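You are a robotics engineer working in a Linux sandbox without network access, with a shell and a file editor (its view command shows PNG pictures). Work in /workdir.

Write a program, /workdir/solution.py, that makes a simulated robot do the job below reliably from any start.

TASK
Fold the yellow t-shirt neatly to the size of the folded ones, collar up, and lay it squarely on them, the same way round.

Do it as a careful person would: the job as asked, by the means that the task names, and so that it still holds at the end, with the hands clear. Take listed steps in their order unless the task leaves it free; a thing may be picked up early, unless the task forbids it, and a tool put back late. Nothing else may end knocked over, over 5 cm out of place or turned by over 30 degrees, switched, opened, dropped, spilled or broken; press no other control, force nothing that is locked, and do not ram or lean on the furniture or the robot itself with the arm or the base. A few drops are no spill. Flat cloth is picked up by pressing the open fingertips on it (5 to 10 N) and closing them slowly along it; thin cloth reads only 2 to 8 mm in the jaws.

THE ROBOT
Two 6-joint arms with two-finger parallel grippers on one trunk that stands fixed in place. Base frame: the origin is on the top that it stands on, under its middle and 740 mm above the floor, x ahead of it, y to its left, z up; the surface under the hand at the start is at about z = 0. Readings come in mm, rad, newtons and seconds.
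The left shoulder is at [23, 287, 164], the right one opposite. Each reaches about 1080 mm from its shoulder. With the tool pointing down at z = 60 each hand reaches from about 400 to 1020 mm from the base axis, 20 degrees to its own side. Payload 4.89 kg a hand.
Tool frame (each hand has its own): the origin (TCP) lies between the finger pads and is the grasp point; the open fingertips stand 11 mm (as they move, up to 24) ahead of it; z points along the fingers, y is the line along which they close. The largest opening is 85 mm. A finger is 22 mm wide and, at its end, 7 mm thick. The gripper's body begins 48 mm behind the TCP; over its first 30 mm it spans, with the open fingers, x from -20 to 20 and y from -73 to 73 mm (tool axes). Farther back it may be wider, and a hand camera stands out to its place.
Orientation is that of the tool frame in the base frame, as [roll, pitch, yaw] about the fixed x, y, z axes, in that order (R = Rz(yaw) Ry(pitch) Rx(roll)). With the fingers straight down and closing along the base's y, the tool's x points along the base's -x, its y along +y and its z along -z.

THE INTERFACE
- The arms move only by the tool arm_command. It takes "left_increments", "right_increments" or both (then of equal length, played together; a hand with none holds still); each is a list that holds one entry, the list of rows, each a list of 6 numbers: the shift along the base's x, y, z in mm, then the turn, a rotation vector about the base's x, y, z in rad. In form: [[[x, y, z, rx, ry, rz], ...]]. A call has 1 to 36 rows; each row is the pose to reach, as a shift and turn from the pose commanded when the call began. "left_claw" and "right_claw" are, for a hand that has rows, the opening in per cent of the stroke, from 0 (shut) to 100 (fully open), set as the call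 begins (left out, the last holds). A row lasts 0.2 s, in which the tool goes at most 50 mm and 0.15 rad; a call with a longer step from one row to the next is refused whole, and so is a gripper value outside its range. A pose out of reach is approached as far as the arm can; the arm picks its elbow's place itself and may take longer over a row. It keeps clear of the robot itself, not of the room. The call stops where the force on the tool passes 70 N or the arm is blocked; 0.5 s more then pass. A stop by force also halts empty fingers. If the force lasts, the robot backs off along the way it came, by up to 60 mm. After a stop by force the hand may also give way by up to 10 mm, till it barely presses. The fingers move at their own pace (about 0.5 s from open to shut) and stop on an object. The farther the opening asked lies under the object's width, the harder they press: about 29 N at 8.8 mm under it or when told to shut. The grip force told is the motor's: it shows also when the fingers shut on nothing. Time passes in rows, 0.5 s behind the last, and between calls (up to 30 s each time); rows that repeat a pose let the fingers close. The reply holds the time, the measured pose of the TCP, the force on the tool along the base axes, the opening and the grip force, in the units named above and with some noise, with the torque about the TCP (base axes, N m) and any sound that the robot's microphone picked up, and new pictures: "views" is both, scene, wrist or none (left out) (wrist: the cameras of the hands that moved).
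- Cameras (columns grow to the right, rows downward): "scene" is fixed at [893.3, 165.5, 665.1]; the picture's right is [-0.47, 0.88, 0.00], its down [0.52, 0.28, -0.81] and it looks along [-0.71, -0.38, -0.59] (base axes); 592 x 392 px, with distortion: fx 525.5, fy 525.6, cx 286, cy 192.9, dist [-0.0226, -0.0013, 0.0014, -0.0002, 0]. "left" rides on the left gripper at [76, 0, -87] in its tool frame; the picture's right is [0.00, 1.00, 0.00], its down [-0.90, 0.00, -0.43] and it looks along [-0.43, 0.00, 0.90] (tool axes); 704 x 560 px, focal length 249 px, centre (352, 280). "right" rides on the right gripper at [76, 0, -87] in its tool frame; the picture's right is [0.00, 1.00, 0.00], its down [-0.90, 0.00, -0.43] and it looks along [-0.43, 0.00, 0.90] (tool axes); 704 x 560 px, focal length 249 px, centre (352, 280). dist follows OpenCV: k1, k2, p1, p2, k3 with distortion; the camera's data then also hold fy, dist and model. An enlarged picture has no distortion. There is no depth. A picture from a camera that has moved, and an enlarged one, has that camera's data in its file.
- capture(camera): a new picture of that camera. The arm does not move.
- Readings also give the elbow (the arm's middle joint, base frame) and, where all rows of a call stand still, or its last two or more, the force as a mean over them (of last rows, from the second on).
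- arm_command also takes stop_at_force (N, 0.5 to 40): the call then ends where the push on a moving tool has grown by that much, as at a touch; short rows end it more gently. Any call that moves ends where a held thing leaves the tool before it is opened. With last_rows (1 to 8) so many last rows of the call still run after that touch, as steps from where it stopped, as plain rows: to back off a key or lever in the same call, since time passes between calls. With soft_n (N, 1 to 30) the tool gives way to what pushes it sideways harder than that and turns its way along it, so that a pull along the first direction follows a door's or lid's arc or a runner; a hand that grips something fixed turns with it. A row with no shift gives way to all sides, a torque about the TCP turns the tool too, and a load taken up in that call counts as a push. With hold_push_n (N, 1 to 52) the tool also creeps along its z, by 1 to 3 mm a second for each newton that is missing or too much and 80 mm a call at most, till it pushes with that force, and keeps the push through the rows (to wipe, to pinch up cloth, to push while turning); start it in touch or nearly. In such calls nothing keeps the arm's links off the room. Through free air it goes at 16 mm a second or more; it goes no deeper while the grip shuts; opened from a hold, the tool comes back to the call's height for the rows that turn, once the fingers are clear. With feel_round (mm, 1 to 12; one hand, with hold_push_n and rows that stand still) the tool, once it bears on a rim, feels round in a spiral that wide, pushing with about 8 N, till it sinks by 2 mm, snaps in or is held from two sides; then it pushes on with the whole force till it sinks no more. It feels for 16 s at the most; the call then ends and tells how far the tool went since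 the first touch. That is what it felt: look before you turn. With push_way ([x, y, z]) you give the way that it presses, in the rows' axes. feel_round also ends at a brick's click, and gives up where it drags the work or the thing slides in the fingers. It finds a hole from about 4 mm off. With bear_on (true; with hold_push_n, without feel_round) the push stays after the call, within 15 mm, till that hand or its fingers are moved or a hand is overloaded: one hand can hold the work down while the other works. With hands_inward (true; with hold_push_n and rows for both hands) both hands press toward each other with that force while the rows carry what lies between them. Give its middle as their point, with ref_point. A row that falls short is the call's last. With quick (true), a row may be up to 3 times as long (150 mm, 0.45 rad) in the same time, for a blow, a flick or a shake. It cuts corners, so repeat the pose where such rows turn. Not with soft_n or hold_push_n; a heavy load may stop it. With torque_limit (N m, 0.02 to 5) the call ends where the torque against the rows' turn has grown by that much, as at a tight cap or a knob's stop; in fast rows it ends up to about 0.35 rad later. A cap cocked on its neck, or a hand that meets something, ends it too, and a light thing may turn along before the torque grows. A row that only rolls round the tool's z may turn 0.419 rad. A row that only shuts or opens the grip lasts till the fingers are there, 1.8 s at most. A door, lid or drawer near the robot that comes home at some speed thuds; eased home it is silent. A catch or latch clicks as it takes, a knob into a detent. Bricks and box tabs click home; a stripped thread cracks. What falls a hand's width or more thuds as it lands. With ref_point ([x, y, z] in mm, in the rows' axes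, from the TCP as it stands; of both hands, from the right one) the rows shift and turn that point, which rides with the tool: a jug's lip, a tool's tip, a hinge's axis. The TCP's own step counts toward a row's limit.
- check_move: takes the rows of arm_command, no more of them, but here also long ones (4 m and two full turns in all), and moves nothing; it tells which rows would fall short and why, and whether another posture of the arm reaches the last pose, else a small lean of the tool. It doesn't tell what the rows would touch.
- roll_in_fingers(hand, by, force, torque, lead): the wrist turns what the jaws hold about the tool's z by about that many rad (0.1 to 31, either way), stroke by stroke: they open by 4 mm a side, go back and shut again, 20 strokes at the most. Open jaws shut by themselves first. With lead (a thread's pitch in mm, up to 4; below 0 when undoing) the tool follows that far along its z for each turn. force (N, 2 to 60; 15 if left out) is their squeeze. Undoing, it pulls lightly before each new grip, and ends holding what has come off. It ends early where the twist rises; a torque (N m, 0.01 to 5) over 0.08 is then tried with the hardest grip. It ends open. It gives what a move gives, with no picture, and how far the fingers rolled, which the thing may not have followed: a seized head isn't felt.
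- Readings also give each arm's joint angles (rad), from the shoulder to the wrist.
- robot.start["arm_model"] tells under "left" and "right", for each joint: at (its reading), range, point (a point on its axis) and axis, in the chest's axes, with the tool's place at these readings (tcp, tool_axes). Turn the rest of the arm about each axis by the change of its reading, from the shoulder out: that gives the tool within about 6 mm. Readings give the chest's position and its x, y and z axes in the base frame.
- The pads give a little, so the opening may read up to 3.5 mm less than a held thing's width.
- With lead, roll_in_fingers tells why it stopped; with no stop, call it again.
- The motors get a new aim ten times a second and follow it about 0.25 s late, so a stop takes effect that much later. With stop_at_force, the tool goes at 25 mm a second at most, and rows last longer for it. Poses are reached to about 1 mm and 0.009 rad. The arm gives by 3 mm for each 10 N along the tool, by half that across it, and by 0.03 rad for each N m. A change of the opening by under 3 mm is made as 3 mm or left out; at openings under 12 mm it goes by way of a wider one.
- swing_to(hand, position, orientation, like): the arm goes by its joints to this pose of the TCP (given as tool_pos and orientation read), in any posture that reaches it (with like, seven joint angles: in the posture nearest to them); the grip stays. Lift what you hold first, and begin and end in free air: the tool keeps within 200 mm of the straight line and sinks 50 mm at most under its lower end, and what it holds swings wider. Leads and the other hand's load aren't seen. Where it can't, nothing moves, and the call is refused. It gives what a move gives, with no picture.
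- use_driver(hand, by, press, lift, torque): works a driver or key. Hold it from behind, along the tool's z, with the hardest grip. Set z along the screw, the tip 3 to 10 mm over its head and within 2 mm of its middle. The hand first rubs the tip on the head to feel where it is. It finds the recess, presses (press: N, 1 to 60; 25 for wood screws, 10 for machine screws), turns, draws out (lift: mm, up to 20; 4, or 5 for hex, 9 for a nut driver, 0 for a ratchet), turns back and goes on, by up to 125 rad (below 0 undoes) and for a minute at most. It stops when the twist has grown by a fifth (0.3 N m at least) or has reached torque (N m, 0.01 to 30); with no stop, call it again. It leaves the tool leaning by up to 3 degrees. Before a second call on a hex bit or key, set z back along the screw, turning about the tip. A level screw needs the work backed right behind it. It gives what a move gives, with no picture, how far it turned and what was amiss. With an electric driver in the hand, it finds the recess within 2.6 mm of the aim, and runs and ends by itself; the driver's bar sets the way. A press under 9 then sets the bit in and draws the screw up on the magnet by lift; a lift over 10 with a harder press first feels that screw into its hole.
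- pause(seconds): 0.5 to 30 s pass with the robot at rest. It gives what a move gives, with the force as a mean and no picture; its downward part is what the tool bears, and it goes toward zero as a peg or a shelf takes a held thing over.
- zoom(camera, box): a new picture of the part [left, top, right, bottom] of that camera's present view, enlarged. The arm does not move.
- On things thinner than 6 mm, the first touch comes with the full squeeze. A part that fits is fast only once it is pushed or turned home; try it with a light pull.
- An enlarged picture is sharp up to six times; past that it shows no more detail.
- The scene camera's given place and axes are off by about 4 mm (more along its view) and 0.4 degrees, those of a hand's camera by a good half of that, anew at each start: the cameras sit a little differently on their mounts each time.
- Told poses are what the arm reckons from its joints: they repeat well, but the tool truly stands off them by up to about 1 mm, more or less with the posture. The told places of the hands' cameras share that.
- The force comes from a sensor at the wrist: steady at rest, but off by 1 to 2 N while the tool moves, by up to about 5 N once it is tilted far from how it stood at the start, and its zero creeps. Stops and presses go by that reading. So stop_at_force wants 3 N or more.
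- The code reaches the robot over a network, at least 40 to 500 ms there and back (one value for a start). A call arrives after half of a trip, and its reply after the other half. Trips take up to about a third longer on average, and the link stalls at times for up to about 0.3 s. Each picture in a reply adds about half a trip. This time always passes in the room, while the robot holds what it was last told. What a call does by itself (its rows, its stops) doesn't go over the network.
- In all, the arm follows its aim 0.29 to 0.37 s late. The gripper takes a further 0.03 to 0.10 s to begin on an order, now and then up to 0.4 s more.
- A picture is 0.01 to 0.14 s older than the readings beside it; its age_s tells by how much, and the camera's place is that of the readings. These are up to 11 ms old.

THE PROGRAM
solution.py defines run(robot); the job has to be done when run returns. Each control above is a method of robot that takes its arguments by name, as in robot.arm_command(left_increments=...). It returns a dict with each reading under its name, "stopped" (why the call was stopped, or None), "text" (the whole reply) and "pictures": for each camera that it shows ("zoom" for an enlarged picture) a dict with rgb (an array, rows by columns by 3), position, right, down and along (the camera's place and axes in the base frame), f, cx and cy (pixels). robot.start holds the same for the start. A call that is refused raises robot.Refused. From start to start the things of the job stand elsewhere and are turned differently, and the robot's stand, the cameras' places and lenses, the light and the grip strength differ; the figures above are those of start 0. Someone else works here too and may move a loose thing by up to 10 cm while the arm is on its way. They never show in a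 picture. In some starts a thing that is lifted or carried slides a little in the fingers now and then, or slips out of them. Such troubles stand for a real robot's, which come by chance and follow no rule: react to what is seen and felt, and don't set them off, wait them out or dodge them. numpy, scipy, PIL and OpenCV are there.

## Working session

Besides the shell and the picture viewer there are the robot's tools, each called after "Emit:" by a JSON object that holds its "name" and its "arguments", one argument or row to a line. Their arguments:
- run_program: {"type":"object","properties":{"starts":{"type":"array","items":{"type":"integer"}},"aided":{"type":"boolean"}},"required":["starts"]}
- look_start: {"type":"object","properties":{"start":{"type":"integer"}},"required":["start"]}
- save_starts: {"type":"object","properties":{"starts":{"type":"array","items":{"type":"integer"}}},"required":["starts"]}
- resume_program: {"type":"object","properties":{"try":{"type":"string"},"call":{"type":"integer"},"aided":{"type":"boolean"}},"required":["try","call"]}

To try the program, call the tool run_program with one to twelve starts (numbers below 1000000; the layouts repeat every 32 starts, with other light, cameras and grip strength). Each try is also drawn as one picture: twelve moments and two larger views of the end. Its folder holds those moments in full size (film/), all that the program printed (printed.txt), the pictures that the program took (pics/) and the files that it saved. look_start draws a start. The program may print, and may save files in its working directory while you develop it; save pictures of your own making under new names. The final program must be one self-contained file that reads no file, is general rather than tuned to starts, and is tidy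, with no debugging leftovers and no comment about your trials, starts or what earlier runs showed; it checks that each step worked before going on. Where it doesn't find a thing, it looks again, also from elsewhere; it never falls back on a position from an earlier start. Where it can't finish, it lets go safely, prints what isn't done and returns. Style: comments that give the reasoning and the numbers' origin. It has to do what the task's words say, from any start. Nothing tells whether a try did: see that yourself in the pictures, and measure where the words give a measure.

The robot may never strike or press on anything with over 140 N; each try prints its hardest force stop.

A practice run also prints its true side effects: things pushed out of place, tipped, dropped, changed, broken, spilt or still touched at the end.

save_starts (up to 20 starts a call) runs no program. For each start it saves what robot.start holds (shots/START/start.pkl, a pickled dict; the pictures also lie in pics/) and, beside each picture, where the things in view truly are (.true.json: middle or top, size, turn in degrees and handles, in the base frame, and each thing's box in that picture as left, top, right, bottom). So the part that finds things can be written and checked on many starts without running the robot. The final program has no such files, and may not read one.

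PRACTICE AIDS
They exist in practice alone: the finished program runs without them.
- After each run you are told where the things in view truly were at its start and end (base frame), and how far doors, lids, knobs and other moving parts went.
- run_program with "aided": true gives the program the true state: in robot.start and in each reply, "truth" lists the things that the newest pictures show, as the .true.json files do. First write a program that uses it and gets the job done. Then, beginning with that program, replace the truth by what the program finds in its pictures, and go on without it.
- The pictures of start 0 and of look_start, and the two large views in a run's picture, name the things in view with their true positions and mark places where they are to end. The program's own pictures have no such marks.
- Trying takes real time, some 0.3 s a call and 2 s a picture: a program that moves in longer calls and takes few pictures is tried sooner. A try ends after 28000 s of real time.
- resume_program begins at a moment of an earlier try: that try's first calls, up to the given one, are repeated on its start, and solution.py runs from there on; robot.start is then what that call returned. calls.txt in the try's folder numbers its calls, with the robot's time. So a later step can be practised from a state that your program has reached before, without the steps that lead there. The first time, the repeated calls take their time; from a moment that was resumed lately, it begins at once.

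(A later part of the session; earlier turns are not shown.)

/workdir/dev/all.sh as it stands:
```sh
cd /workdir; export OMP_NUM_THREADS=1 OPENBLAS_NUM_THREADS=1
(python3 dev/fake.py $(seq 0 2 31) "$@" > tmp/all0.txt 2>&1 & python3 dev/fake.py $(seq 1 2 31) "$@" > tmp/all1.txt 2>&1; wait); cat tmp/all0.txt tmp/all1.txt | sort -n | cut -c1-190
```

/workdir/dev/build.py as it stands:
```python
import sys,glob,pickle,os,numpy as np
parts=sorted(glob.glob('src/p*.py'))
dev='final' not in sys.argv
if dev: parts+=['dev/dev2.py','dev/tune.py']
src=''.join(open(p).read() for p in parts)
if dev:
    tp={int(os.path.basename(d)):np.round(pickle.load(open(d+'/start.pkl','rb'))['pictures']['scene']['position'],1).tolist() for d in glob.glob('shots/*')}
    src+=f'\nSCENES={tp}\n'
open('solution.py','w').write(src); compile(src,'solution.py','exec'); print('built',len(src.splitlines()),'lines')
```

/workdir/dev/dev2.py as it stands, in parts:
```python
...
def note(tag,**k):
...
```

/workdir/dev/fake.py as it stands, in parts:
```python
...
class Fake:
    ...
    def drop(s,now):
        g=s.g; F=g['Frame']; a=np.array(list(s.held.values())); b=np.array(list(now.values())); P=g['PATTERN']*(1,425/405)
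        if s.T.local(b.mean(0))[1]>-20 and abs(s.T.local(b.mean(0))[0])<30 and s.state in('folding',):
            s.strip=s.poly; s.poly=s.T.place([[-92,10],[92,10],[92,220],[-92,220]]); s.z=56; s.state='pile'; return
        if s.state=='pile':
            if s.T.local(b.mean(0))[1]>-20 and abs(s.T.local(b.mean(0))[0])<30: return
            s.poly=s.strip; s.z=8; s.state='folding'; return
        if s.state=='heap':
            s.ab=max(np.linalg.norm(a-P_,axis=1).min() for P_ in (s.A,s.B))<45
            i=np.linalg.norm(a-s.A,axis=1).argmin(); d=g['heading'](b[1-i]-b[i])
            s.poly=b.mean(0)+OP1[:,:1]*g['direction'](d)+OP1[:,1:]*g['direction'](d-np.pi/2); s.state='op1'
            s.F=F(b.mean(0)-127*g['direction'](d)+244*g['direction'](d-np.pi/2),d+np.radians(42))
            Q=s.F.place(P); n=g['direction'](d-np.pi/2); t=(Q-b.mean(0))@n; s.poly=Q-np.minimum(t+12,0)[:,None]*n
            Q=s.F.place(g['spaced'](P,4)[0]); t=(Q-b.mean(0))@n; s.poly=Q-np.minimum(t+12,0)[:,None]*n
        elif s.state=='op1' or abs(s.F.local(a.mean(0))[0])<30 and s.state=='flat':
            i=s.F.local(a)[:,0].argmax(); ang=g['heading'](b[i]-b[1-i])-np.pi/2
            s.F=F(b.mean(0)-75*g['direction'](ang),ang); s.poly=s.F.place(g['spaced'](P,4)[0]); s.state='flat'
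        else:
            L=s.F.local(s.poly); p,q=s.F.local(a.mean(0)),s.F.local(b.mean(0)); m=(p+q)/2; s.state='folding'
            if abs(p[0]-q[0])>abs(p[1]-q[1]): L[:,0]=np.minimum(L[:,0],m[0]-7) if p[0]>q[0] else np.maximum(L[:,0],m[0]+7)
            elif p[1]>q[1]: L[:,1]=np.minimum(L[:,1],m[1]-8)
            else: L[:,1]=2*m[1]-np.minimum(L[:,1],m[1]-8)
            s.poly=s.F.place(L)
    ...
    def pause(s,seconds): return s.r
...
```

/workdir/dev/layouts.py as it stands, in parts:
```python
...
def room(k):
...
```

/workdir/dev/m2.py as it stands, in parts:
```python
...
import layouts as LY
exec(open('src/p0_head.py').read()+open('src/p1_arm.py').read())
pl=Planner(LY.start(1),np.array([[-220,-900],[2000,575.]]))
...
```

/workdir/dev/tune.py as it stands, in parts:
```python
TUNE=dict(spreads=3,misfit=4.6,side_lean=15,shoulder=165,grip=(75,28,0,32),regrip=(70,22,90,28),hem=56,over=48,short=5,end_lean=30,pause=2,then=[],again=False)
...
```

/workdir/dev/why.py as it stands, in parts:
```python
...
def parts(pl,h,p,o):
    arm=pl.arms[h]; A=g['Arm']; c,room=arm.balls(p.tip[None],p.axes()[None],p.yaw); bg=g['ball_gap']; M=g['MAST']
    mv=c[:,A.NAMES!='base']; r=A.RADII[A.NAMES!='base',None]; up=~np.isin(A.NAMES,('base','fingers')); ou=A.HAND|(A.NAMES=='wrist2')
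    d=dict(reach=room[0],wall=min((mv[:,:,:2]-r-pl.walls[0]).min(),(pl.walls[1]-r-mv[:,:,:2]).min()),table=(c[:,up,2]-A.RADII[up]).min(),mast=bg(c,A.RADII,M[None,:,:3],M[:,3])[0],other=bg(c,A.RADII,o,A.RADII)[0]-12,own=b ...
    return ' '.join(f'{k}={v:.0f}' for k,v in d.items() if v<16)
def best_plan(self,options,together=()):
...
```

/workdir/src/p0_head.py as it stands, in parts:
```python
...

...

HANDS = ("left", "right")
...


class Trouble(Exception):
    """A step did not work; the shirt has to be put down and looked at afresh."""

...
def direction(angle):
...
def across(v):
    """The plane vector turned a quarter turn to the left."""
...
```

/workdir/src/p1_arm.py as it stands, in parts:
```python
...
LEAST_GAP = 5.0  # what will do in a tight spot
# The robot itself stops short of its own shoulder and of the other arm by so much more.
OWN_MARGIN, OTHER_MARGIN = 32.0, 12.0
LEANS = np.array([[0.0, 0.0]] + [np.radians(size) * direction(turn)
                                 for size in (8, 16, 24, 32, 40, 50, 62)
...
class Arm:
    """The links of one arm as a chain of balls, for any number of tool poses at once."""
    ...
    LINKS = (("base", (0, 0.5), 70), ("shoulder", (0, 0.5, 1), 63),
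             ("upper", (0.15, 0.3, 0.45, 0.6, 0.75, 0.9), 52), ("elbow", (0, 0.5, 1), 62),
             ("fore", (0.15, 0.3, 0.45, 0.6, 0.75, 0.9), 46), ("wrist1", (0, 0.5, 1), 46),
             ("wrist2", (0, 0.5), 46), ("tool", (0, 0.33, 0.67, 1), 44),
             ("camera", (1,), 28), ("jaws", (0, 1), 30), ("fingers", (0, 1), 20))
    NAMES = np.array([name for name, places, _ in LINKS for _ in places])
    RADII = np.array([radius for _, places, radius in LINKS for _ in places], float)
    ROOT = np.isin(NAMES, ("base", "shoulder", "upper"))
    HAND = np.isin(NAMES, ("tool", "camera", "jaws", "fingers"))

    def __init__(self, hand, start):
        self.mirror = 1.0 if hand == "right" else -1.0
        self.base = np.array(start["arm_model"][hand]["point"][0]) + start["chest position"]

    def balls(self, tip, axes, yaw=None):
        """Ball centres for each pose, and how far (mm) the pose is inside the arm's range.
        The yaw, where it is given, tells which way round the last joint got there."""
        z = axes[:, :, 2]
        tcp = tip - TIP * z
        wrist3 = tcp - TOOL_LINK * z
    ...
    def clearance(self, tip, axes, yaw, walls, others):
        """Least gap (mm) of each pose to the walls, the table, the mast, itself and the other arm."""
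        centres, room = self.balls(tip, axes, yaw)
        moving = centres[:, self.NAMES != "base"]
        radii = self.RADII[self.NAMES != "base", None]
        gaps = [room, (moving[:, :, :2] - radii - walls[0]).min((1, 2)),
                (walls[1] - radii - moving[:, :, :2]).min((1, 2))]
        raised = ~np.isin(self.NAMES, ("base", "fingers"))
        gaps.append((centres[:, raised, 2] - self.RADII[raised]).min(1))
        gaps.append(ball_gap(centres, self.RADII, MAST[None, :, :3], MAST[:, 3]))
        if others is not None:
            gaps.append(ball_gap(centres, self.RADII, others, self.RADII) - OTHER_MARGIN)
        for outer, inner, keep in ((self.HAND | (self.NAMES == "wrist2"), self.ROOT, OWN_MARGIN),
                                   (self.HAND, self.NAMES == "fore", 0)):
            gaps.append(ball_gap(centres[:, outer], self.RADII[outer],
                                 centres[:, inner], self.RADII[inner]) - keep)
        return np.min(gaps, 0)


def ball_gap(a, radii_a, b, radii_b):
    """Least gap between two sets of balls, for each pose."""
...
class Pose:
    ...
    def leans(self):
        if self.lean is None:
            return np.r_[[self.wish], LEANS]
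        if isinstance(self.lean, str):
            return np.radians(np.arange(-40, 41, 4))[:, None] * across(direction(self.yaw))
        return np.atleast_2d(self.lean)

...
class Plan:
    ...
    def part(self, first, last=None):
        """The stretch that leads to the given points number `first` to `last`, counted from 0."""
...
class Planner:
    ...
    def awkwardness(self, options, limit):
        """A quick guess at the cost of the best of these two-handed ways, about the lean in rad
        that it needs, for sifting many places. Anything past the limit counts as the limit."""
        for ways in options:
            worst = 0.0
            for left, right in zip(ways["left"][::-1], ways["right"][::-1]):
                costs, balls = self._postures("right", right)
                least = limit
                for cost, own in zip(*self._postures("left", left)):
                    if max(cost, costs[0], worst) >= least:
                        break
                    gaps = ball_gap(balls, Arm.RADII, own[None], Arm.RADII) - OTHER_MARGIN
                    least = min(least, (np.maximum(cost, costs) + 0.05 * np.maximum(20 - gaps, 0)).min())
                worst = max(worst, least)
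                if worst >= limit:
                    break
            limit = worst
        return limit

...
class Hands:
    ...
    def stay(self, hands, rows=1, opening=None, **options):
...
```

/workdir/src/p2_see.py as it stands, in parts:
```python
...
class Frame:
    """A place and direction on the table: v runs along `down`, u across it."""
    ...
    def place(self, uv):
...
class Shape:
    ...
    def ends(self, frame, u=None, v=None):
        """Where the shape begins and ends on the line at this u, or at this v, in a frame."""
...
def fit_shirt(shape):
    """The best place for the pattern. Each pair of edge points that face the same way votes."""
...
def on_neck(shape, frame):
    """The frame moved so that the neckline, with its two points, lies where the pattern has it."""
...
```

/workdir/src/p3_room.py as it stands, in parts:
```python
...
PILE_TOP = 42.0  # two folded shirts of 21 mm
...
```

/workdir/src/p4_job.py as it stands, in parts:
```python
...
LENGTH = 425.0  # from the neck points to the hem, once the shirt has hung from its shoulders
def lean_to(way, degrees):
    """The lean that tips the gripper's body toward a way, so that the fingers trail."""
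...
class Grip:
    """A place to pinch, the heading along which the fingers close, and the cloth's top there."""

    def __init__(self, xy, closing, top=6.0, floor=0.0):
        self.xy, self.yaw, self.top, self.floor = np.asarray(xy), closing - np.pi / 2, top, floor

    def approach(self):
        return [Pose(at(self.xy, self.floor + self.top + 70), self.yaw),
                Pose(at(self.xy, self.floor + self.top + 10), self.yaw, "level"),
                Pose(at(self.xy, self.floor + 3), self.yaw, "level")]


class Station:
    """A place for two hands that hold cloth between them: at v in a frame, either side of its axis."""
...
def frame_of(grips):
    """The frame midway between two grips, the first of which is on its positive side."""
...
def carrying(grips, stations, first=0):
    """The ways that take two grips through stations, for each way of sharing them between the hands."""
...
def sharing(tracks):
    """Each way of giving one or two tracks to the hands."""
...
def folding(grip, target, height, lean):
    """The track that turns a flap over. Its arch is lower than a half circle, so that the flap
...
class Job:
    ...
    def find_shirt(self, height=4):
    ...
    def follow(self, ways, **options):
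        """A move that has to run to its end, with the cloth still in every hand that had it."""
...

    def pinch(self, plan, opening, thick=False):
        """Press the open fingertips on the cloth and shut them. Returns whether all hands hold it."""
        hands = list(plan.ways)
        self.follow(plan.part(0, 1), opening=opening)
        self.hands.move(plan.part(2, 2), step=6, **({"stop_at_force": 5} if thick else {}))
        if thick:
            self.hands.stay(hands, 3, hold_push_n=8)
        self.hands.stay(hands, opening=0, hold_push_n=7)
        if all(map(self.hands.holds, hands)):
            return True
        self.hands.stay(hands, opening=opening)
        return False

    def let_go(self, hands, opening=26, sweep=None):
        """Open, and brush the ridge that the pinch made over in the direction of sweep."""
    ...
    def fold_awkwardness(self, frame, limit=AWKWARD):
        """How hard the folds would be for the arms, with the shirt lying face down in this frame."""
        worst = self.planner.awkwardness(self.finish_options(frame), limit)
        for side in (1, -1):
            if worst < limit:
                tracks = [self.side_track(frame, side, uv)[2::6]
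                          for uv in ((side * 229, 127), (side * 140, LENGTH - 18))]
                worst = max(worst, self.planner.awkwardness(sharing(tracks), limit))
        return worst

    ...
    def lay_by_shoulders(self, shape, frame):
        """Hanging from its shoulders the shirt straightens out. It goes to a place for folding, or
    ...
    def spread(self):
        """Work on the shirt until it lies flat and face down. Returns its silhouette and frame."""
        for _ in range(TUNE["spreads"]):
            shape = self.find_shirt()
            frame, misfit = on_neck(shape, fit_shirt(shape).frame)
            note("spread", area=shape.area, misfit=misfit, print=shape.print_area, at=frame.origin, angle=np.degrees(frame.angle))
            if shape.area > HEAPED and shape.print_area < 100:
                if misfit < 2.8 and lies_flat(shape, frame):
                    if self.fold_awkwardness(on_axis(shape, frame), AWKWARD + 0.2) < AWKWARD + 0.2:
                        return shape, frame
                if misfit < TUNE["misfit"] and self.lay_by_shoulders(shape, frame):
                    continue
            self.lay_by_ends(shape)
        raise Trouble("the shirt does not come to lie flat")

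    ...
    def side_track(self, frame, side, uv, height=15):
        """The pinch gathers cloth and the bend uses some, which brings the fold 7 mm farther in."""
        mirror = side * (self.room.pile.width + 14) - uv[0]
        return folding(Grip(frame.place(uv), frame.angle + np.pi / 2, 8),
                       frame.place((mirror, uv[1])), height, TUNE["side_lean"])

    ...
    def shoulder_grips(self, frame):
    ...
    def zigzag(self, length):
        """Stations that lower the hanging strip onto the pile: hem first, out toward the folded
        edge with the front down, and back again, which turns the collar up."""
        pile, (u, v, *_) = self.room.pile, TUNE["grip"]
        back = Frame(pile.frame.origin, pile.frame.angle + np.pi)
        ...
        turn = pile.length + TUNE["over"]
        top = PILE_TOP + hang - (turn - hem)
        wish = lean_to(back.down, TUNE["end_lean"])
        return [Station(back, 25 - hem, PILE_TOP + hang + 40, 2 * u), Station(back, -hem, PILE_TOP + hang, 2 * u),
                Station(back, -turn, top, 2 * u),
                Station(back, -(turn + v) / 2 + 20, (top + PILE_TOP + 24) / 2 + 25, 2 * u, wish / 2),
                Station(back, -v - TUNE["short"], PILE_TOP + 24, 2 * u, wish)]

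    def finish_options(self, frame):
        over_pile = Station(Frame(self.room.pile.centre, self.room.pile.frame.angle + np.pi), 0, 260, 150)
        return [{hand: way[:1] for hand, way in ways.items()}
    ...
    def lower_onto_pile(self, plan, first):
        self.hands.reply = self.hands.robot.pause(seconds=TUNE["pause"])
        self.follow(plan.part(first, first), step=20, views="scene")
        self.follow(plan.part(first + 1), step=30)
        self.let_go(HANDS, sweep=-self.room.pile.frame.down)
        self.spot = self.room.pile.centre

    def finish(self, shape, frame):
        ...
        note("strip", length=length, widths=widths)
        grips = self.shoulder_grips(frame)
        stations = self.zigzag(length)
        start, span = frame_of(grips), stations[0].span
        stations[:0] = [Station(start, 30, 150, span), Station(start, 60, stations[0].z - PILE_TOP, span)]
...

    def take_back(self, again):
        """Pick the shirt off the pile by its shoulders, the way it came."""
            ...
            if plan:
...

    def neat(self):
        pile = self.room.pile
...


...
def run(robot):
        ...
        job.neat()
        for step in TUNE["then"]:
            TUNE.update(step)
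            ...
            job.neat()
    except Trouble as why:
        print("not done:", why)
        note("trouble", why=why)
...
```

View /workdir/tmp/a.png

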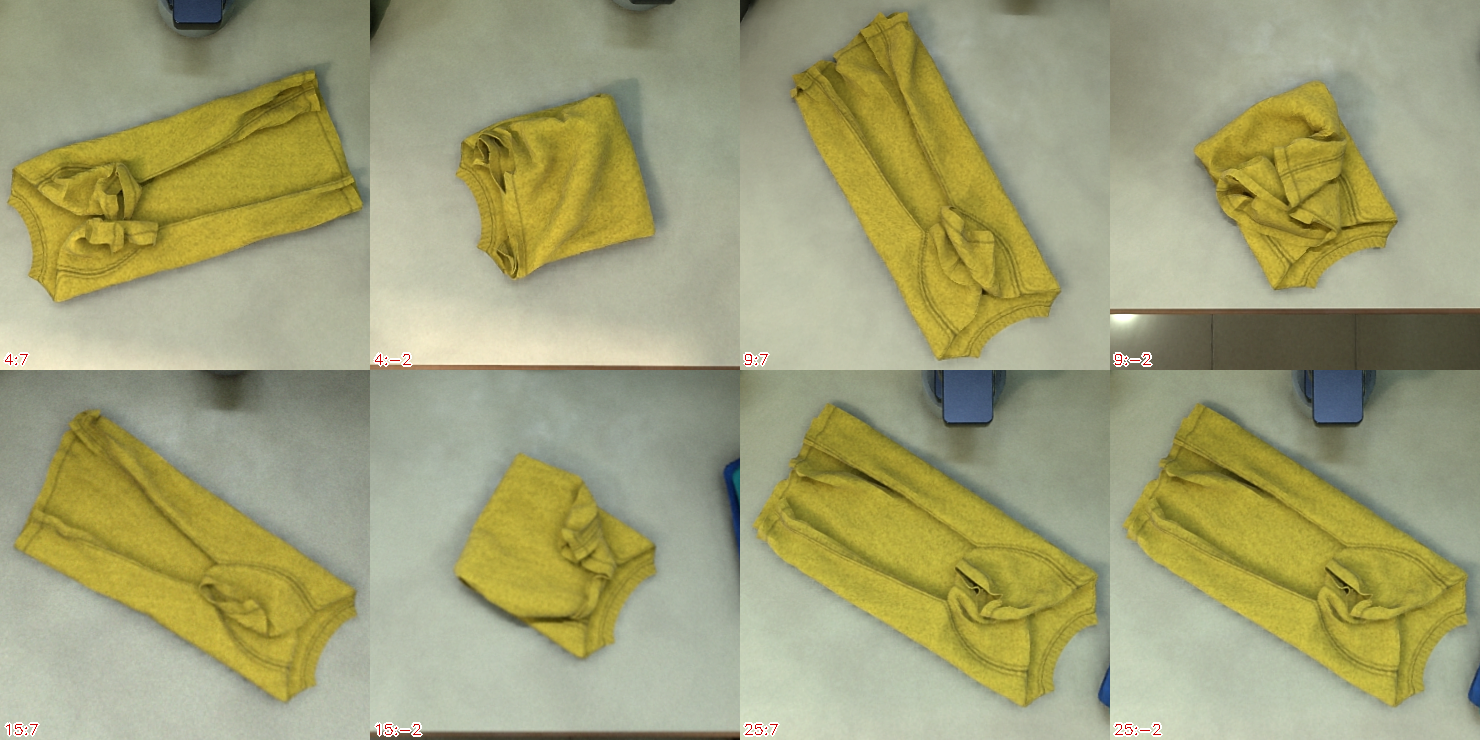

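```bash
cd /workdir && python3 - <<'E'
s=open('src/p1_arm.py').read()
s=s.replace('''# The robot itself stops short of its own shoulder and of the other arm by so much more.
OWN_MARGIN, OTHER_MARGIN = 32.0, 12.0
''','''OWN_MARGIN = 32.0  # the robot itself stops a hand so far short of its own shoulder
''')
s=s.replace('''    HAND = np.isin(NAMES, ("tool", "camera", "jaws", "fingers"))
''','''    HAND = np.isin(NAMES, ("tool", "camera", "jaws", "fingers"))
    # The robot keeps the other arm farther from the large links than from the small ones.
    GUARDED = RADII + np.select([HAND, NAMES == "wrist2", np.isin(NAMES, ("fore", "wrist1"))], [0, 3, 15], 28)
''')
s=s.replace("gaps.append(ball_gap(centres, self.RADII, others, self.RADII) - OTHER_MARGIN)","gaps.append(ball_gap(centres, self.GUARDED, others, self.GUARDED))")
s=s.replace("ball_gap(balls, Arm.RADII, own[None], Arm.RADII) - OTHER_MARGIN","ball_gap(balls, Arm.GUARDED, own[None], Arm.GUARDED)")
s=s.replace("return np.radians(np.arange(-40, 41, 4))[:, None] * across(direction(self.yaw))","return self.wish + np.radians(np.arange(-40, 41, 4))[:, None] * across(direction(self.yaw))")
open('src/p1_arm.py','w').write(s)
s=open('dev/why.py').read().replace("bg(c,A.RADII,o,A.RADII)[0]-12","bg(c,A.GUARDED,o,A.GUARDED)[0]"); open('dev/why.py','w').write(s)

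s=open('src/p4_job.py').read()
s=s.replace('''top=6.0, floor=0.0):
        self.xy, self.yaw, self.top, self.floor = np.asarray(xy), closing - np.pi / 2, top, floor
''','''top=6.0, floor=0.0, tilt=(0.0, 0.0)):
        self.xy, self.yaw, self.top, self.floor = np.asarray(xy), closing - np.pi / 2, top, floor
        self.tilt = tilt
''').replace('self.yaw, "level")','self.yaw, "level", self.tilt)')
s=s.replace('''        if thick:
            self.hands.stay(hands, 3, hold_push_n=8)
        self.hands.stay(hands, opening=0, hold_push_n=7)''','''        if thick:
            self.hands.stay(hands, 3, hold_push_n=push + 1)
        self.hands.stay(hands, opening=0, hold_push_n=push)''').replace("def pinch(self, plan, opening, thick=False):","def pinch(self, plan, opening, thick=False, push=7):")
s=s.replace("        mirror = side * (self.room.pile.width + 14) - uv[0]\n","        mirror = side * (np.interp(uv[1], (127, 407), TUNE['widths']) + 14) - uv[0]\n")
s=s.replace('''        worst = self.planner.awkwardness(self.finish_options(frame), limit)
''','''        worst = self.planner.awkwardness(self.finish_options(frame), limit)
        if TUNE["finish"] != "S" and worst < limit:
            tracks = [Grip(frame.place((u, LENGTH - 15)), frame.angle).approach()[2:] for u in (72, -72)]
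            worst = max(worst, self.planner.awkwardness(sharing(tracks), limit))
''')
s=s.replace('''        self.hands.reply = self.hands.robot.pause(seconds=TUNE["pause"])
        self.follow(plan.part(first, first), step=20, views="scene")
        self.follow(plan.part(first + 1), step=30)
''','''        self.follow(plan.part(first, first), step=TUNE["speed"], views="both")
        self.follow(plan.part(first + 1, first + 1), step=TUNE["speed"], views="both")
        self.follow(plan.part(first + 2), step=30)
''')
s=s.replace('''        wish = lean_to(back.down, TUNE["end_lean"])
        return [Station(back, 25 - hem,''','''        wish = lean_to(back.down, TUNE["end_lean"])
        if TUNE["drag"]:
            d = TUNE["drag"]
            return [Station(back, 25 - hem + d, PILE_TOP + hang + 40, 2 * u), Station(back, -hem + d, PILE_TOP + hang, 2 * u),
                Station(back, -turn - 70, top - 70, 2 * u),
                Station(back, -(turn + v) / 2 + 20, (top + PILE_TOP + 24) / 2 + 25, 2 * u, wish / 2),
                Station(back, -v - TUNE["short"], PILE_TOP + 24, 2 * u, wish)]
        return [Station(back, 25 - hem,''')
s=s.replace('''        grips = self.shoulder_grips(frame)
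        stations = self.zigzag(length)
''','''        if TUNE["finish"] != "S":
            return self.finish_package(shape, frame, length)
        grips = self.shoulder_grips(frame)
        stations = self.zigzag(length)
''')
i=s.index('    def take_back(self'); j=s.index('    def neat(self')
s=s[:i]+'''    def finish_package(self, shape, frame, length):
        pile, X = self.room.pile, TUNE["finish"] == "X"
        fold = TUNE["fold"]
        if X:
            us = shape.ends(frame, v=length - 25)[::-1] + (-18, 18)
            spots = [(u, shape.ends(frame, u=u)[1] - 11) for u in us]
            tracks = [folding(Grip(frame.place((u, v)), frame.angle, 25), frame.place((np.sign(u) * 74, 2 * fold - v)), 24, 35) for u, v in spots]
        else:
            tracks = [folding(Grip(frame.place((u, 28)), frame.angle, 25), frame.place((u, 2 * fold - 28)), 24, 35) for u in (75, -75)]
        plan = self.hands.best_plan(sharing(tracks))
        if not plan or not self.pinch(plan, 32, thick=True):
            raise Trouble("the strip cannot be taken")
        self.follow(plan.part(3), step=32)
        sign = 1 if X else -1
        self.let_go(HANDS, sweep=-sign * frame.down)
        self.spot = frame.place((0, fold - sign * 110))
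        shape = self.find_shirt(15)
        note("package", v=np.array([shape.ends(frame, u=u) for u in (-70, 0, 70)]), u=shape.ends(frame, v=fold - sign * 110))
        u, inset, opening, tilt, push = TUNE["pack"]
        edge = np.mean([shape.ends(frame, u=s * u)[0 if X else 1] for s in (1, -1)])
        far = shape.ends(frame, u=0)[1 if X else 0]
        grips = [Grip(frame.place((s * u, edge + sign * inset)), frame.angle, 40, 0, lean_to(-sign * frame.down, tilt)) for s in (1, -1)]
        hang, start = abs(far - edge) - inset - 8, frame_of(grips)
        back, v, L = Frame(pile.frame.origin, pile.frame.angle + np.pi), 16 + inset, pile.length
        wish = lean_to(back.down, TUNE["end_lean"])
        stations = [Station(start, sign * 40, 130, 2 * u), Station(start, sign * 90, hang + 85, 2 * u),
                    Station(back, -L, PILE_TOP + hang + 45, 2 * u), Station(back, 10 - L, PILE_TOP + hang, 2 * u),
                    Station(back, -v - 35, PILE_TOP + 45, 2 * u, wish), Station(back, -v - TUNE["short"], PILE_TOP + 24, 2 * u, wish)]
        plan = self.hands.best_plan(carrying(grips, stations), together=[5])
        if not plan or not self.pinch(plan, opening, thick=True, push=push):
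            raise Trouble("the package cannot be taken")
        self.follow(plan.part(3, 5), step=40, views="both")
        self.follow(plan.part(6), step=30)
        self.let_go(HANDS, 34, sweep=-pile.frame.down)
        self.spot = pile.centre

'''+s[j:]
i=s.index('        for step in TUNE["then"]'); j=s.index('    except Trouble as why:\n        print')
s=s[:i]+s[j:]
# the next move after the first lay
s=s.replace('''            frame, misfit = on_neck(shape, fit_shirt(shape).frame)
            note("spread", area=shape.area,''','''            fit = fit_shirt(shape)
            frame, misfit = on_neck(shape, fit.frame)
            note("spread", score=fit.score, area=shape.area,''')
s=s.replace('''                if misfit < TUNE["misfit"] and self.lay_by_shoulders(shape, frame):''','''                if misfit < TUNE["misfit"] and self.lay_by_shoulders(shape, frame if misfit < 2.8 else fit.frame):''')
open('src/p4_job.py','w').write(s)
s=open('dev/fake.py').read()
s=s.replace("""            else: L[:,1]=2*m[1]-np.minimum(L[:,1],m[1]-8)""","""            else: L[:,1]=np.maximum(L[:,1],m[1]+8)""")
open('dev/fake.py','w').write(s)
open('dev/tune.py','w').write('''TUNE=dict(spreads=5,misfit=7,side_lean=15,shoulder=195,grip=(75,28,0,32),hem=56,over=48,short=5,end_lean=30,widths=(184,184),speed=30,drag=0,finish='S',fold=236,pack=(72,18,42,10,8))
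VARS={}
''')
E
python3 dev/build.py && time bash dev/all.sh "finish='X'" | cut -c1-130
```

```text
built 1353 lines
0 AB 17s sim 106 ['222', '180'] cost 0.4 1.1 0.3 0.3 X ['@ trouble why=the strip cannot be taken cpu=16']
1 AB 24s sim 160 ['222', '104'] cost 0.5 1.3 0.5 0.1 1.5 0.9 ['@ result off=[0, 11, 0, 3] fill=99.9 print=0.0 cpu=24']
2 AB 25s sim 146 ['222', '180'] cost 0.4 0.7 0.3 0.3 1.0 1.6 ['@ result off=[-1, 11, 1, 2] fill=99.6 print=0.0 cpu=25']
3 AB 33s sim 159 ['222', '104'] cost 0.4 1.3 0.7 0.1 1.0 1.8 ['@ result off=[-1, 12, 1, 2] fill=99.6 print=0.0 cpu=33']
4 AB 19s sim 156 ['222', '104'] cost 0.7 1.3 0.5 0.1 1.5 0.9 ['@ result off=[-1, 13, 1, 3] fill=102.0 print=0.0 cpu=19']
5 AB 33s sim 135 ['222', '255'] cost 1.3 1.3 0.1 0.6 0.7 X ['@ trouble why=the package cannot be taken cpu=33']
6 AB 16s sim 143 ['27', '359'] cost 0.6 0.4 0.0 0.0 0.3 1.3 ['@ result off=[-1, 12, 1, 1] fill=99.8 print=0.0 cpu=16']
7 AB 10s sim 65 ['222', '135'] cost 0.4 1.8 X X ['@ trouble why=a side cannot be folded in cpu=9']
8 AB 13s sim 154 ['222', '149'] cost 0.6 1.5 X 0.7 0.4 1.0 0.9 ['@ result off=[-1, 11, 1, 1] fill=99.5 print=0.0 cpu=13']
9 AB 18s sim 152 ['222', '285'] cost 0.4 1.5 0.0 0.8 0.5 1.4 ['@ result off=[-1, 11, 1, 2] fill=99.7 print=0.0 cpu=18']
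10 AB 14s sim 128 ['222', '119', '119', '119'] cost 0.4 0.4 0.3 0.3 0.3 ['@ trouble why=the shirt does not come to lie flat cpu=14
11 AB 31s sim 162 ['222', '255'] cost 0.6 1.3 0.1 0.6 0.7 1.2 ['@ result off=[-1, 11, 1, 2] fill=99.6 print=0.0 cpu=31']
12 AB 21s sim 145 ['27', '359'] cost 0.6 0.4 0.0 0.0 0.3 1.8 ['@ result off=[-1, 11, 1, 1] fill=99.6 print=0.0 cpu=21']
13 AB 20s sim 128 ['222', '224', '224', '224'] cost 0.4 0.4 0.4 0.4 0.4 ['@ trouble why=the shirt does not come to lie flat cpu=20
14 AB 57s sim 195 ['222', '255', '104'] cost 0.5 0.7 1.9 0.4 0.1 1.4 1.5 ['@ result off=[-1, 12, 0, 2] fill=99.7 print=0.0 cpu=56'
15 AB 15s sim 128 ['222', '240', '240', '240'] cost 0.4 0.4 0.6 0.6 0.6 ['@ trouble why=the shirt does not come to lie flat cpu=15
16 AB 30s sim 158 ['222', '104'] cost 0.6 1.3 0.7 0.1 1.5 1.6 ['']
17 AB 22s sim 165 ['222', '104'] cost 0.4 1.3 0.5 0.1 1.5 1.0 ['@ result off=[-1, 12, 1, 2] fill=99.7 print=0.0 cpu=22']
18 AB 17s sim 128 ['222', '240', '240', '240'] cost 0.4 0.1 0.3 0.3 0.3 ['@ trouble why=the shirt does not come to lie flat cpu=16
19 AB 24s sim 127 ['222', '240', '240', '240'] cost 0.4 0.4 0.6 0.6 0.6 ['@ trouble why=the shirt does not come to lie flat cpu=24
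20 AB 48s sim 109 ['222', '210'] cost 0.8 1.2 0.6 ['']
21 AB 31s sim 128 ['222', '240', '240', '240'] cost 0.8 0.4 0.6 0.6 0.6 ['@ trouble why=the shirt does not come to lie flat cpu=31
22 AB 15s sim 126 ['222', '240', '240', '240'] cost 0.4 0.1 0.3 0.3 0.3 ['@ trouble why=the shirt does not come to lie flat cpu=15
23 AB 21s sim 134 ['222', '104'] cost 0.9 1.3 0.7 0.1 0.9 X ['@ trouble why=the package cannot be taken cpu=21']
24 AB 17s sim 155 ['222', '149'] cost 0.9 1.5 X 0.7 0.4 0.9 0.6 ['@ result off=[-1, 11, 0, 1] fill=99.8 print=0.0 cpu=16']
25 AB 14s sim 164 ['222', '149'] cost 0.4 1.5 X 0.2 0.1 1.0 1.3 ['@ result off=[-1, 11, 1, 2] fill=99.6 print=0.0 cpu=14']
26 AB 25s sim 129 ['222', '89', '89', '89'] cost 0.4 1.0 0.7 0.7 0.7 ['@ trouble why=the shirt does not come to lie flat cpu=24']
27 AB 19s sim 156 ['222', '180'] cost 0.4 0.7 0.3 0.3 1.0 1.2 ['@ result off=[-1, 12, 1, 1] fill=99.7 print=0.0 cpu=19']
28 AB 18s sim 154 ['222', '149'] cost 1.4 1.5 X 0.7 0.4 0.9 0.7 ['@ result off=[-1, 11, 1, 1] fill=99.7 print=0.0 cpu=18']
29 AB 9s sim 70 ['222', '135'] cost 0.6 1.8 X X ['@ trouble why=a side cannot be folded in cpu=9']
30 AB 14s sim 130 ['222', '119', '119', '119'] cost 0.6 0.4 0.3 0.3 0.3 ['@ trouble why=the shirt does not come to lie flat cpu=14
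31 AB 15s sim 165 ['222', '149'] cost 0.4 1.5 X 0.2 0.1 1.0 0.8 ['@ result off=[-1, 10, 1, 2] fill=99.7 print=0.0 cpu=15']
real	6m7.179s
user	11m36.104s
sys	0m6.051s
```

```bash
cd /workdir && cat >> dev/tune.py <<'E'
VARS={0:dict(widths=(168,168),grip=(68,28,0,32)),13:dict(widths=(168,168),grip=(60,36,0,44)),7:dict(widths=(184,140)),19:dict(widths=(172,130),grip=(66,34,0,40)),
1:dict(drag=70),24:dict(widths=(170,150),drag=70,grip=(66,34,0,40)),26:dict(speed=48),29:dict(widths=(156,156),grip=(62,30,0,36)),
6:dict(finish='X'),9:dict(finish='X',pack=(72,22,52,10,12),fold=233),2:dict(finish='Y',fold=222,pack=(72,14,44,12,10)),27:dict(finish='Y',fold=215,pack=(72,20,50,10,10))}
E
python3 dev/build.py; export OMP_NUM_THREADS=1; (python3 dev/fake.py 0 13 7 19 1 24 > tmp/o1 & python3 dev/fake.py 26 29 6 9 2 27 > tmp/o2; wait; cat tmp/o1 tmp/o2|cut -c1-150)
```

```text
built 1356 lines
0 AB 16s sim 133 ['222', '210'] cost 0.4 0.7 0.5 0.5 0.9 ['@ result off=[-1, 11, 1, 2] fill=99.4 print=0.0 cpu=16']
13 AB 14s sim 127 ['222', '224'] cost 0.4 0.4 0.3 0.5 0.7 ['@ result off=[-1, 11, 1, 2] fill=99.6 print=0.0 cpu=14']
7 AB 8s sim 65 ['222', '135'] cost 0.4 1.8 X X ['@ trouble why=a side cannot be folded in cpu=8']
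19 AB 15s sim 127 ['222', '224'] cost 0.4 0.4 0.3 0.5 0.6 ['@ result off=[0, 11, 0, 1] fill=99.8 print=0.0 cpu=15']
1 AB 26s sim 139 ['222', '225'] cost 0.5 0.9 0.5 0.5 0.9 ['@ result off=[0, 11, 0, 3] fill=99.9 print=0.0 cpu=25']
24 AB 16s sim 137 ['222', '225'] cost 0.9 0.9 0.6 0.5 0.6 ['@ result off=[-1, 11, 0, 1] fill=99.8 print=0.0 cpu=16']
26 AB 17s sim 132 ['222', '210'] cost 0.4 0.7 0.6 0.5 1.2 ['@ result off=[-1, 11, 1, 2] fill=99.7 print=0.0 cpu=16']
29 AB 15s sim 133 ['222', '210'] cost 0.6 0.7 0.5 0.5 1.2 ['@ result off=[-1, 11, 1, 2] fill=99.7 print=0.0 cpu=15']
6 AB 14s sim 143 ['27', '359'] cost 0.6 0.4 0.0 0.0 0.3 1.3 ['@ result off=[-1, 12, 1, 1] fill=99.8 print=0.0 cpu=14']
9 AB 14s sim 152 ['222', '285'] cost 0.4 1.5 0.0 0.8 0.5 1.0 ['@ result off=[-1, 11, 1, 2] fill=99.7 print=0.0 cpu=14']
2 AB 23s sim 144 ['222', '180'] cost 0.4 0.7 0.3 0.3 0.9 2.5 ['']
27 AB 17s sim 123 ['222', '180'] cost 0.4 0.7 0.3 0.3 0.9 X ['@ trouble why=the package cannot be taken cpu=17']
```

```bash
cd /workdir && cat >> dev/tune.py <<'E'
VARS[21]=VARS.pop(7); VARS[8]=VARS[11]=VARS[2]; VARS[31]=VARS[17]=VARS[27]
E
python3 dev/build.py; export OMP_NUM_THREADS=1; (python3 dev/fake.py 21 8 11 > tmp/o1 & python3 dev/fake.py 31 17 > tmp/o2; wait; cat tmp/o1 tmp/o2|cut -c1-150)
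```

```text
built 1357 lines
21 AB 21s sim 130 ['222', '240'] cost 0.8 0.4 0.3 0.5 0.9 ['@ result off=[-1, 11, 1, 2] fill=99.6 print=0.0 cpu=21']
8 AB 17s sim 124 ['222', '149'] cost 0.6 1.5 X 0.7 0.4 0.9 ['']
11 AB 22s sim 128 ['222', '255'] cost 0.6 1.3 0.1 0.6 0.7 X ['@ trouble why=the package cannot be taken cpu=22']
31 AB 20s sim 166 ['222', '149'] cost 0.4 1.5 X 0.2 0.1 0.9 1.2 ['@ result off=[-1, 10, 1, 2] fill=99.7 print=0.0 cpu=20']
17 AB 15s sim 129 ['222', '104'] cost 0.4 1.3 0.5 0.1 0.7 X ['@ trouble why=the package cannot be taken cpu=15']
```

```bash
cd /workdir && cat >> dev/tune.py <<'E'
VARS[12]=dict(finish='X',pack=(72,12,36,0,8),fold=231)
E
python3 dev/build.py; export OMP_NUM_THREADS=1; python3 dev/fake.py 12 |cut -c1-150
```

```text
built 1358 lines
12 AB 19s sim 144 ['27', '359'] cost 0.6 0.4 0.0 0.0 0.3 1.8 ['@ result off=[-1, 11, 1, 1] fill=99.6 print=0.0 cpu=19']
```

Emit:
{"name": "run_program", "arguments": {
  "starts": [0,13,21,19,1,24,26,29,6,9,12,31]
}}

```text
start 0: the program ran to its end; ended at 172 s after 62 calls; force stops 0; side effects: none; picture: runs/020_start0/film.png
truly, at the start (base frame, mm): yellow t-shirt middle [361.0, -59.0, 26.0], its own corners (two of the hem, then the upper outer ends) [[344.0, -52.0, 1.0], [374.0, -111.0, 1.0], [393.0, -149.0, 5.0], [300.0, 18.0, 1.0]], the middle of its top edge [353.0, -174.0, 1.0], 24% lying open; folded teal t-shirt middle [279.0, 293.0, 31.0], turned 122.0 degrees; folded blue t-shirt middle [274.0, 288.0, 10.0], turned 120.0 degrees
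truly, at the end (base frame, mm): yellow t-shirt middle [277.0, 309.0, 55.0], its own corners (two of the hem, then the upper outer ends) [[206.0, 230.0, 47.0], [146.0, 351.0, 24.0], [302.0, 318.0, 54.0], [304.0, 257.0, 53.0]], the middle of its top edge [199.0, 241.0, 51.0], 28% lying open

start 13: the program ran to its end; ended at 184 s after 62 calls; force stops 0; side effects: none; picture: runs/020_start13/film.png
truly, at the start (base frame, mm): yellow t-shirt middle [302.0, -30.0, 26.0], its own corners (two of the hem, then the upper outer ends) [[283.0, -30.0, 1.0], [334.0, -73.0, 1.0], [366.0, -100.0, 5.0], [215.0, 18.0, 1.0]], the middle of its top edge [340.0, -139.0, 1.0], 24% lying open; folded teal t-shirt middle [372.0, 292.0, 31.0], turned 96.0 degrees; folded blue t-shirt middle [360.0, 284.0, 10.0], turned 93.0 degrees
truly, at the end (base frame, mm): yellow t-shirt middle [370.0, 299.0, 57.0], its own corners (two of the hem, then the upper outer ends) [[290.0, 258.0, 47.0], [277.0, 341.0, 44.0], [356.0, 285.0, 55.0], [321.0, 346.0, 60.0]], the middle of its top edge [255.0, 281.0, 40.0], 27% lying open

start 21: the program ran to its end; ended at 175 s after 62 calls; force stops 0; side effects: none; picture: runs/020_start21/film.png
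truly, at the start (base frame, mm): yellow t-shirt middle [284.0, 16.0, 26.0], its own corners (two of the hem, then the upper outer ends) [[268.0, 27.0, 1.0], [287.0, -37.0, 1.0], [300.0, -77.0, 5.0], [238.0, 104.0, 1.0]], the middle of its top edge [256.0, -95.0, 1.0], 24% lying open; folded teal t-shirt middle [317.0, 385.0, 31.0], turned 95.0 degrees; folded blue t-shirt middle [305.0, 377.0, 10.0], turned 92.0 degrees
truly, at the end (base frame, mm): yellow t-shirt middle [323.0, 404.0, 53.0], its own corners (two of the hem, then the upper outer ends) [[234.0, 365.0, 49.0], [265.0, 504.0, 2.0], [343.0, 413.0, 47.0], [333.0, 307.0, 46.0]], the middle of its top edge [209.0, 396.0, 43.0], 31% lying open

start 19: the program ran to its end; ended at 161 s after 62 calls; force stops 0; side effects: none; picture: runs/020_start19/film.png
truly, at the start (base frame, mm): yellow t-shirt middle [310.0, -84.0, 26.0], its own corners (two of the hem, then the upper outer ends) [[293.0, -74.0, 1.0], [317.0, -137.0, 1.0], [332.0, -176.0, 5.0], [258.0, 0.0, 1.0]], the middle of its top edge [289.0, -197.0, 1.0], 24% lying open; folded teal t-shirt middle [371.0, 338.0, 31.0], turned 80.0 degrees; folded blue t-shirt middle [361.0, 340.0, 10.0], turned 77.0 degrees
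truly, at the end (base frame, mm): yellow t-shirt middle [365.0, 360.0, 58.0], its own corners (two of the hem, then the upper outer ends) [[307.0, 375.0, 53.0], [298.0, 412.0, 50.0], [347.0, 359.0, 64.0], [349.0, 374.0, 65.0]], the middle of its top edge [265.0, 391.0, 42.0], 26% lying open

start 1: the program ran to its end; ended at 174 s after 62 calls; force stops 0; side effects: none; picture: runs/020_start1/film.png
truly, at the start (base frame, mm): yellow t-shirt middle [243.0, 7.0, 26.0], its own corners (two of the hem, then the upper outer ends) [[224.0, 6.0, 1.0], [279.0, -32.0, 1.0], [314.0, -55.0, 5.0], [152.0, 46.0, 1.0]], the middle of its top edge [292.0, -97.0, 1.0], 24% lying open; folded teal t-shirt middle [338.0, 373.0, 31.0], turned 104.0 degrees; folded blue t-shirt middle [328.0, 360.0, 10.0], turned 101.0 degrees
truly, at the end (base frame, mm): yellow t-shirt middle [333.0, 375.0, 45.0], its own corners (two of the hem, then the upper outer ends) [[246.0, 259.0, 30.0], [198.0, 483.0, 15.0], [354.0, 357.0, 48.0], [408.0, 293.0, 44.0]], the middle of its top edge [223.0, 352.0, 50.0], 36% lying open

start 24: the program ran to its end; ended at 202 s after 60 calls; force stops 0; side effects: none; picture: runs/020_start24/film.png
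truly, at the start (base frame, mm): yellow t-shirt middle [211.0, -81.0, 26.0], its own corners (two of the hem, then the upper outer ends) [[192.0, -77.0, 1.0], [234.0, -129.0, 1.0], [260.0, -162.0, 5.0], [135.0, -17.0, 1.0]], the middle of its top edge [226.0, -195.0, 1.0], 24% lying open; folded teal t-shirt middle [365.0, 287.0, 31.0], turned 92.0 degrees; folded blue t-shirt middle [355.0, 282.0, 10.0], turned 89.0 degrees
truly, at the end (base frame, mm): yellow t-shirt middle [289.0, -88.0, 5.0], its own corners (two of the hem, then the upper outer ends) [[291.0, -341.0, 8.0], [45.0, -165.0, 5.0], [167.0, 145.0, 1.0], [459.0, -167.0, 1.0]], the middle of its top edge [294.0, -31.0, 2.0], 76% lying open; folded teal t-shirt middle [365.0, 287.0, 31.0], turned 92.0 degrees; folded blue t-shirt middle [355.0, 282.0, 10.0], turned 89.0 degrees
not done: the shirt does not come to lie flat

start 26: the program ran to its end; ended at 160 s after 62 calls; force stops 0; side effects: none; picture: runs/020_start26/film.png
truly, at the start (base frame, mm): yellow t-shirt middle [318.0, -45.0, 26.0], its own corners (two of the hem, then the upper outer ends) [[303.0, -33.0, 1.0], [316.0, -99.0, 1.0], [324.0, -140.0, 5.0], [280.0, 46.0, 1.0]], the middle of its top edge [279.0, -154.0, 1.0], 24% lying open; folded teal t-shirt middle [282.0, 238.0, 31.0], turned 67.0 degrees; folded blue t-shirt middle [273.0, 233.0, 10.0], turned 65.0 degrees
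truly, at the end (base frame, mm): yellow t-shirt middle [287.0, 239.0, 55.0], its own corners (two of the hem, then the upper outer ends) [[205.0, 172.0, 43.0], [240.0, 324.0, 43.0], [319.0, 301.0, 51.0], [303.0, 144.0, 48.0]], the middle of its top edge [201.0, 285.0, 48.0], 29% lying open

start 29: the program ran to its end; ended at 166 s after 62 calls; force stops 0; side effects: none; picture: runs/020_start29/film.png
truly, at the start (base frame, mm): yellow t-shirt middle [301.0, 23.0, 26.0], its own corners (two of the hem, then the upper outer ends) [[282.0, 27.0, 1.0], [324.0, -25.0, 1.0], [350.0, -58.0, 5.0], [225.0, 87.0, 1.0]], the middle of its top edge [317.0, -91.0, 1.0], 24% lying open; folded teal t-shirt middle [306.0, 251.0, 31.0], turned 101.0 degrees; folded blue t-shirt middle [295.0, 239.0, 10.0], turned 99.0 degrees
truly, at the end (base frame, mm): yellow t-shirt middle [307.0, 257.0, 59.0], its own corners (two of the hem, then the upper outer ends) [[231.0, 234.0, 53.0], [221.0, 263.0, 45.0], [293.0, 318.0, 51.0], [258.0, 302.0, 59.0]], the middle of its top edge [200.0, 229.0, 64.0], 23% lying open

start 6: the program ran to its end; ended at 160 s after 60 calls; force stops 0; side effects: none; picture: runs/020_start6/film.png
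truly, at the start (base frame, mm): yellow t-shirt middle [217.0, 48.0, 26.0], its own corners (two of the hem, then the upper outer ends) [[232.0, 36.0, 1.0], [219.0, 102.0, 1.0], [211.0, 143.0, 5.0], [255.0, -43.0, 1.0]], the middle of its top edge [256.0, 157.0, 1.0], 24% lying open; folded teal t-shirt middle [256.0, -247.0, 31.0], turned -121.0 degrees; folded blue t-shirt middle [264.0, -244.0, 10.0], turned -123.0 degrees
truly, at the end (base frame, mm): yellow t-shirt middle [410.0, 100.0, 6.0], its own corners (two of the hem, then the upper outer ends) [[634.0, 224.0, 2.0], [602.0, -82.0, 7.0], [316.0, -119.0, 1.0], [337.0, 326.0, 1.0]], the middle of its top edge [351.0, 123.0, 2.0], 78% lying open; folded teal t-shirt middle [256.0, -247.0, 31.0], turned -121.0 degrees; folded blue t-shirt middle [264.0, -244.0, 10.0], turned -123.0 degrees
not done: the shirt does not come to lie flat

start 9: the program ran to its end; ended at 205 s after 70 calls; force stops 0; side effects: none; picture: runs/020_start9/film.png
truly, at the start (base frame, mm): yellow t-shirt middle [309.0, -103.0, 26.0], its own corners (two of the hem, then the upper outer ends) [[291.0, -100.0, 1.0], [334.0, -151.0, 1.0], [361.0, -183.0, 5.0], [232.0, -42.0, 1.0]], the middle of its top edge [329.0, -217.0, 1.0], 24% lying open
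truly, at the end (base frame, mm): yellow t-shirt middle [262.0, 282.0, 55.0], its own corners (two of the hem, then the upper outer ends) [[214.0, 179.0, 56.0], [147.0, 278.0, 65.0], [299.0, 256.0, 55.0], [251.0, 307.0, 51.0]], the middle of its top edge [185.0, 244.0, 54.0], 27% lying open

start 12: the program ran to its end; ended at 135 s after 49 calls; force stops 0; side effects: none; picture: runs/020_start12/film.png
truly, at the start (base frame, mm): yellow t-shirt middle [203.0, 63.0, 26.0], its own corners (two of the hem, then the upper outer ends) [[221.0, 58.0, 1.0], [184.0, 113.0, 1.0], [161.0, 148.0, 5.0], [273.0, -7.0, 1.0]], the middle of its top edge [197.0, 178.0, 1.0], 24% lying open
truly, at the end (base frame, mm): yellow t-shirt middle [396.0, 100.0, 8.0], its own corners (two of the hem, then the upper outer ends) [[592.0, 129.0, 17.0], [394.0, 54.0, 49.0], [345.0, -35.0, 21.0], [326.0, 85.0, 16.0]], the middle of its top edge [229.0, 121.0, 2.0], 54% lying open; folded teal t-shirt middle [229.0, -243.0, 31.0], turned -100.0 degrees; folded blue t-shirt middle [239.0, -246.0, 10.0], turned -102.0 degrees
not done: a move went wrong: stopped in row 8 (left hand): the held thing left the tool; the commanded pose is now the measured one

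start 31: the program ran to its end; ended at 191 s after 70 calls; force stops 0; side effects: none; picture: runs/020_start31/film.png
truly, at the start (base frame, mm): yellow t-shirt middle [240.0, 70.0, 26.0], its own corners (two of the hem, then the upper outer ends) [[223.0, 78.0, 1.0], [255.0, 19.0, 1.0], [275.0, -18.0, 5.0], [177.0, 146.0, 1.0]], the middle of its top edge [236.0, -45.0, 1.0], 24% lying open; folded teal t-shirt middle [289.0, 305.0, 31.0], turned 117.0 degrees
truly, at the end (base frame, mm): yellow t-shirt middle [281.0, 316.0, 56.0], its own corners (two of the hem, then the upper outer ends) [[238.0, 221.0, 58.0], [201.0, 301.0, 48.0], [288.0, 293.0, 48.0], [255.0, 301.0, 57.0]], the middle of its top edge [219.0, 222.0, 46.0], 28% lying open
```

```bash
cd /workdir; for k in 0 13 21 19 1 24 26 29 6 9 12 31; do echo "== $k"; grep -h -E "^@ (spread|strip|result|package|trouble)" runs/020_start$k/log.txt | grep -v "area=3[0-9][0-9][0-9][0-9]\.0" | sed 's/ cpu=.*//; s/ at=.*//' | cut -c3-110; done; python3 dev/mont.py 020 0,13,21,19,1,26,29,9,31 -1 w=300 half=170 z=50 cols=5
```

```text
== 0
spread score=481.2 area=114432.0 misfit=0.7 print=0.0
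spread score=439.0 area=138456.0 misfit=1.9 print=0.0
strip length=422.4 widths=[[-88, 92], [-89, 89], [-96, 91], [-106, 94]]
result off=[7, -3, 89, -6] fill=63.9 print=828.0
== 13
spread score=522.5 area=115008.0 misfit=0.6 print=0.0
spread score=520.6 area=142840.0 misfit=1.4 print=0.0
strip length=429.1 widths=[[-78, 88], [-81, 88], [-84, 89], [-86, 89]]
result off=[9, -15, 15, -10] fill=78.7 print=784.0
== 21
spread score=452.1 area=114548.0 misfit=1.3 print=0.0
spread score=456.7 area=144316.0 misfit=1.1 print=0.0
strip length=435.9 widths=[[-88, 90], [-87, 86], [-81, 83], [-74, 76]]
result off=[9, -9, 45, -1] fill=83.2 print=3052.0
== 19
spread score=497.4 area=111128.0 misfit=1.2 print=0.0
spread score=429.6 area=141036.0 misfit=1.9 print=0.0
strip length=428.0 widths=[[-86, 79], [-88, 79], [-89, 76], [-84, 65]]
result off=[21, -11, 29, -23] fill=79.7 print=796.0
== 1
spread score=506.1 area=109464.0 misfit=3.7 print=0.0
spread score=397.5 area=132232.0 misfit=2.1 print=0.0
strip length=411.3 widths=[[-84, 104], [-88, 90], [-91, 97], [-100, 97]]
result off=[-39, -15, 44, -25] fill=81.4 print=744.0
== 24
spread score=379.7 area=106280.0 misfit=4.1 print=0.0
spread score=275.5 area=114116.0 misfit=4.0 print=0.0
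spread score=326.8 area=113212.0 misfit=3.9 print=0.0
spread score=278.8 area=109788.0 misfit=3.7 print=0.0
trouble why=the shirt does not come to lie flat
== 26
spread score=556.3 area=110068.0 misfit=1.1 print=0.0
spread score=398.4 area=141684.0 misfit=2.0 print=0.0
strip length=428.3 widths=[[-83, 101], [-83, 103], [-88, 106], [-88, 102]]
result off=[-23, 2, 28, -20] fill=81.8 print=840.0
== 29
spread score=549.2 area=112524.0 misfit=0.9 print=0.0
spread score=391.0 area=137916.0 misfit=1.6 print=0.0
strip length=427.9 widths=[[-74, 77], [-77, 76], [-80, 77], [-81, 67]]
result off=[10, -10, 1, -3] fill=75.0 print=920.0
== 6
spread score=471.1 area=112464.0 misfit=1.0 print=0.0
spread score=253.3 area=125248.0 misfit=4.2 print=0.0
spread score=266.0 area=135580.0 misfit=3.5 print=0.0
spread score=301.6 area=118692.0 misfit=4.2 print=0.0
trouble why=the shirt does not come to lie flat
== 9
spread score=495.2 area=112448.0 misfit=0.8 print=0.0
spread score=493.8 area=137116.0 misfit=1.2 print=0.0
strip length=422.2 widths=[[-81, 99], [-83, 98], [-86, 102], [-89, 92]]
package v=[[22, 226], [23, 229], [20, 229]] u=[-94, 98]
result off=[1, -17, 81, -32] fill=68.9 print=792.0
== 12
spread score=481.9 area=115480.0 misfit=0.8 print=0.0
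spread score=493.3 area=142556.0 misfit=1.6 print=0.0
trouble why=a move went wrong: stopped in row 8 (left hand): the held thing left the tool; the commanded pos
== 31
spread score=478.1 area=112356.0 misfit=0.9 print=0.0
spread score=443.7 area=142020.0 misfit=1.0 print=0.0
strip length=430.2 widths=[[-96, 87], [-99, 84], [-100, 84], [-97, 89]]
package v=[[229, 438], [246, 429], [224, 435]] u=[-98, 90]
result off=[-9, -9, 37, -4] fill=70.7 print=828.0
```

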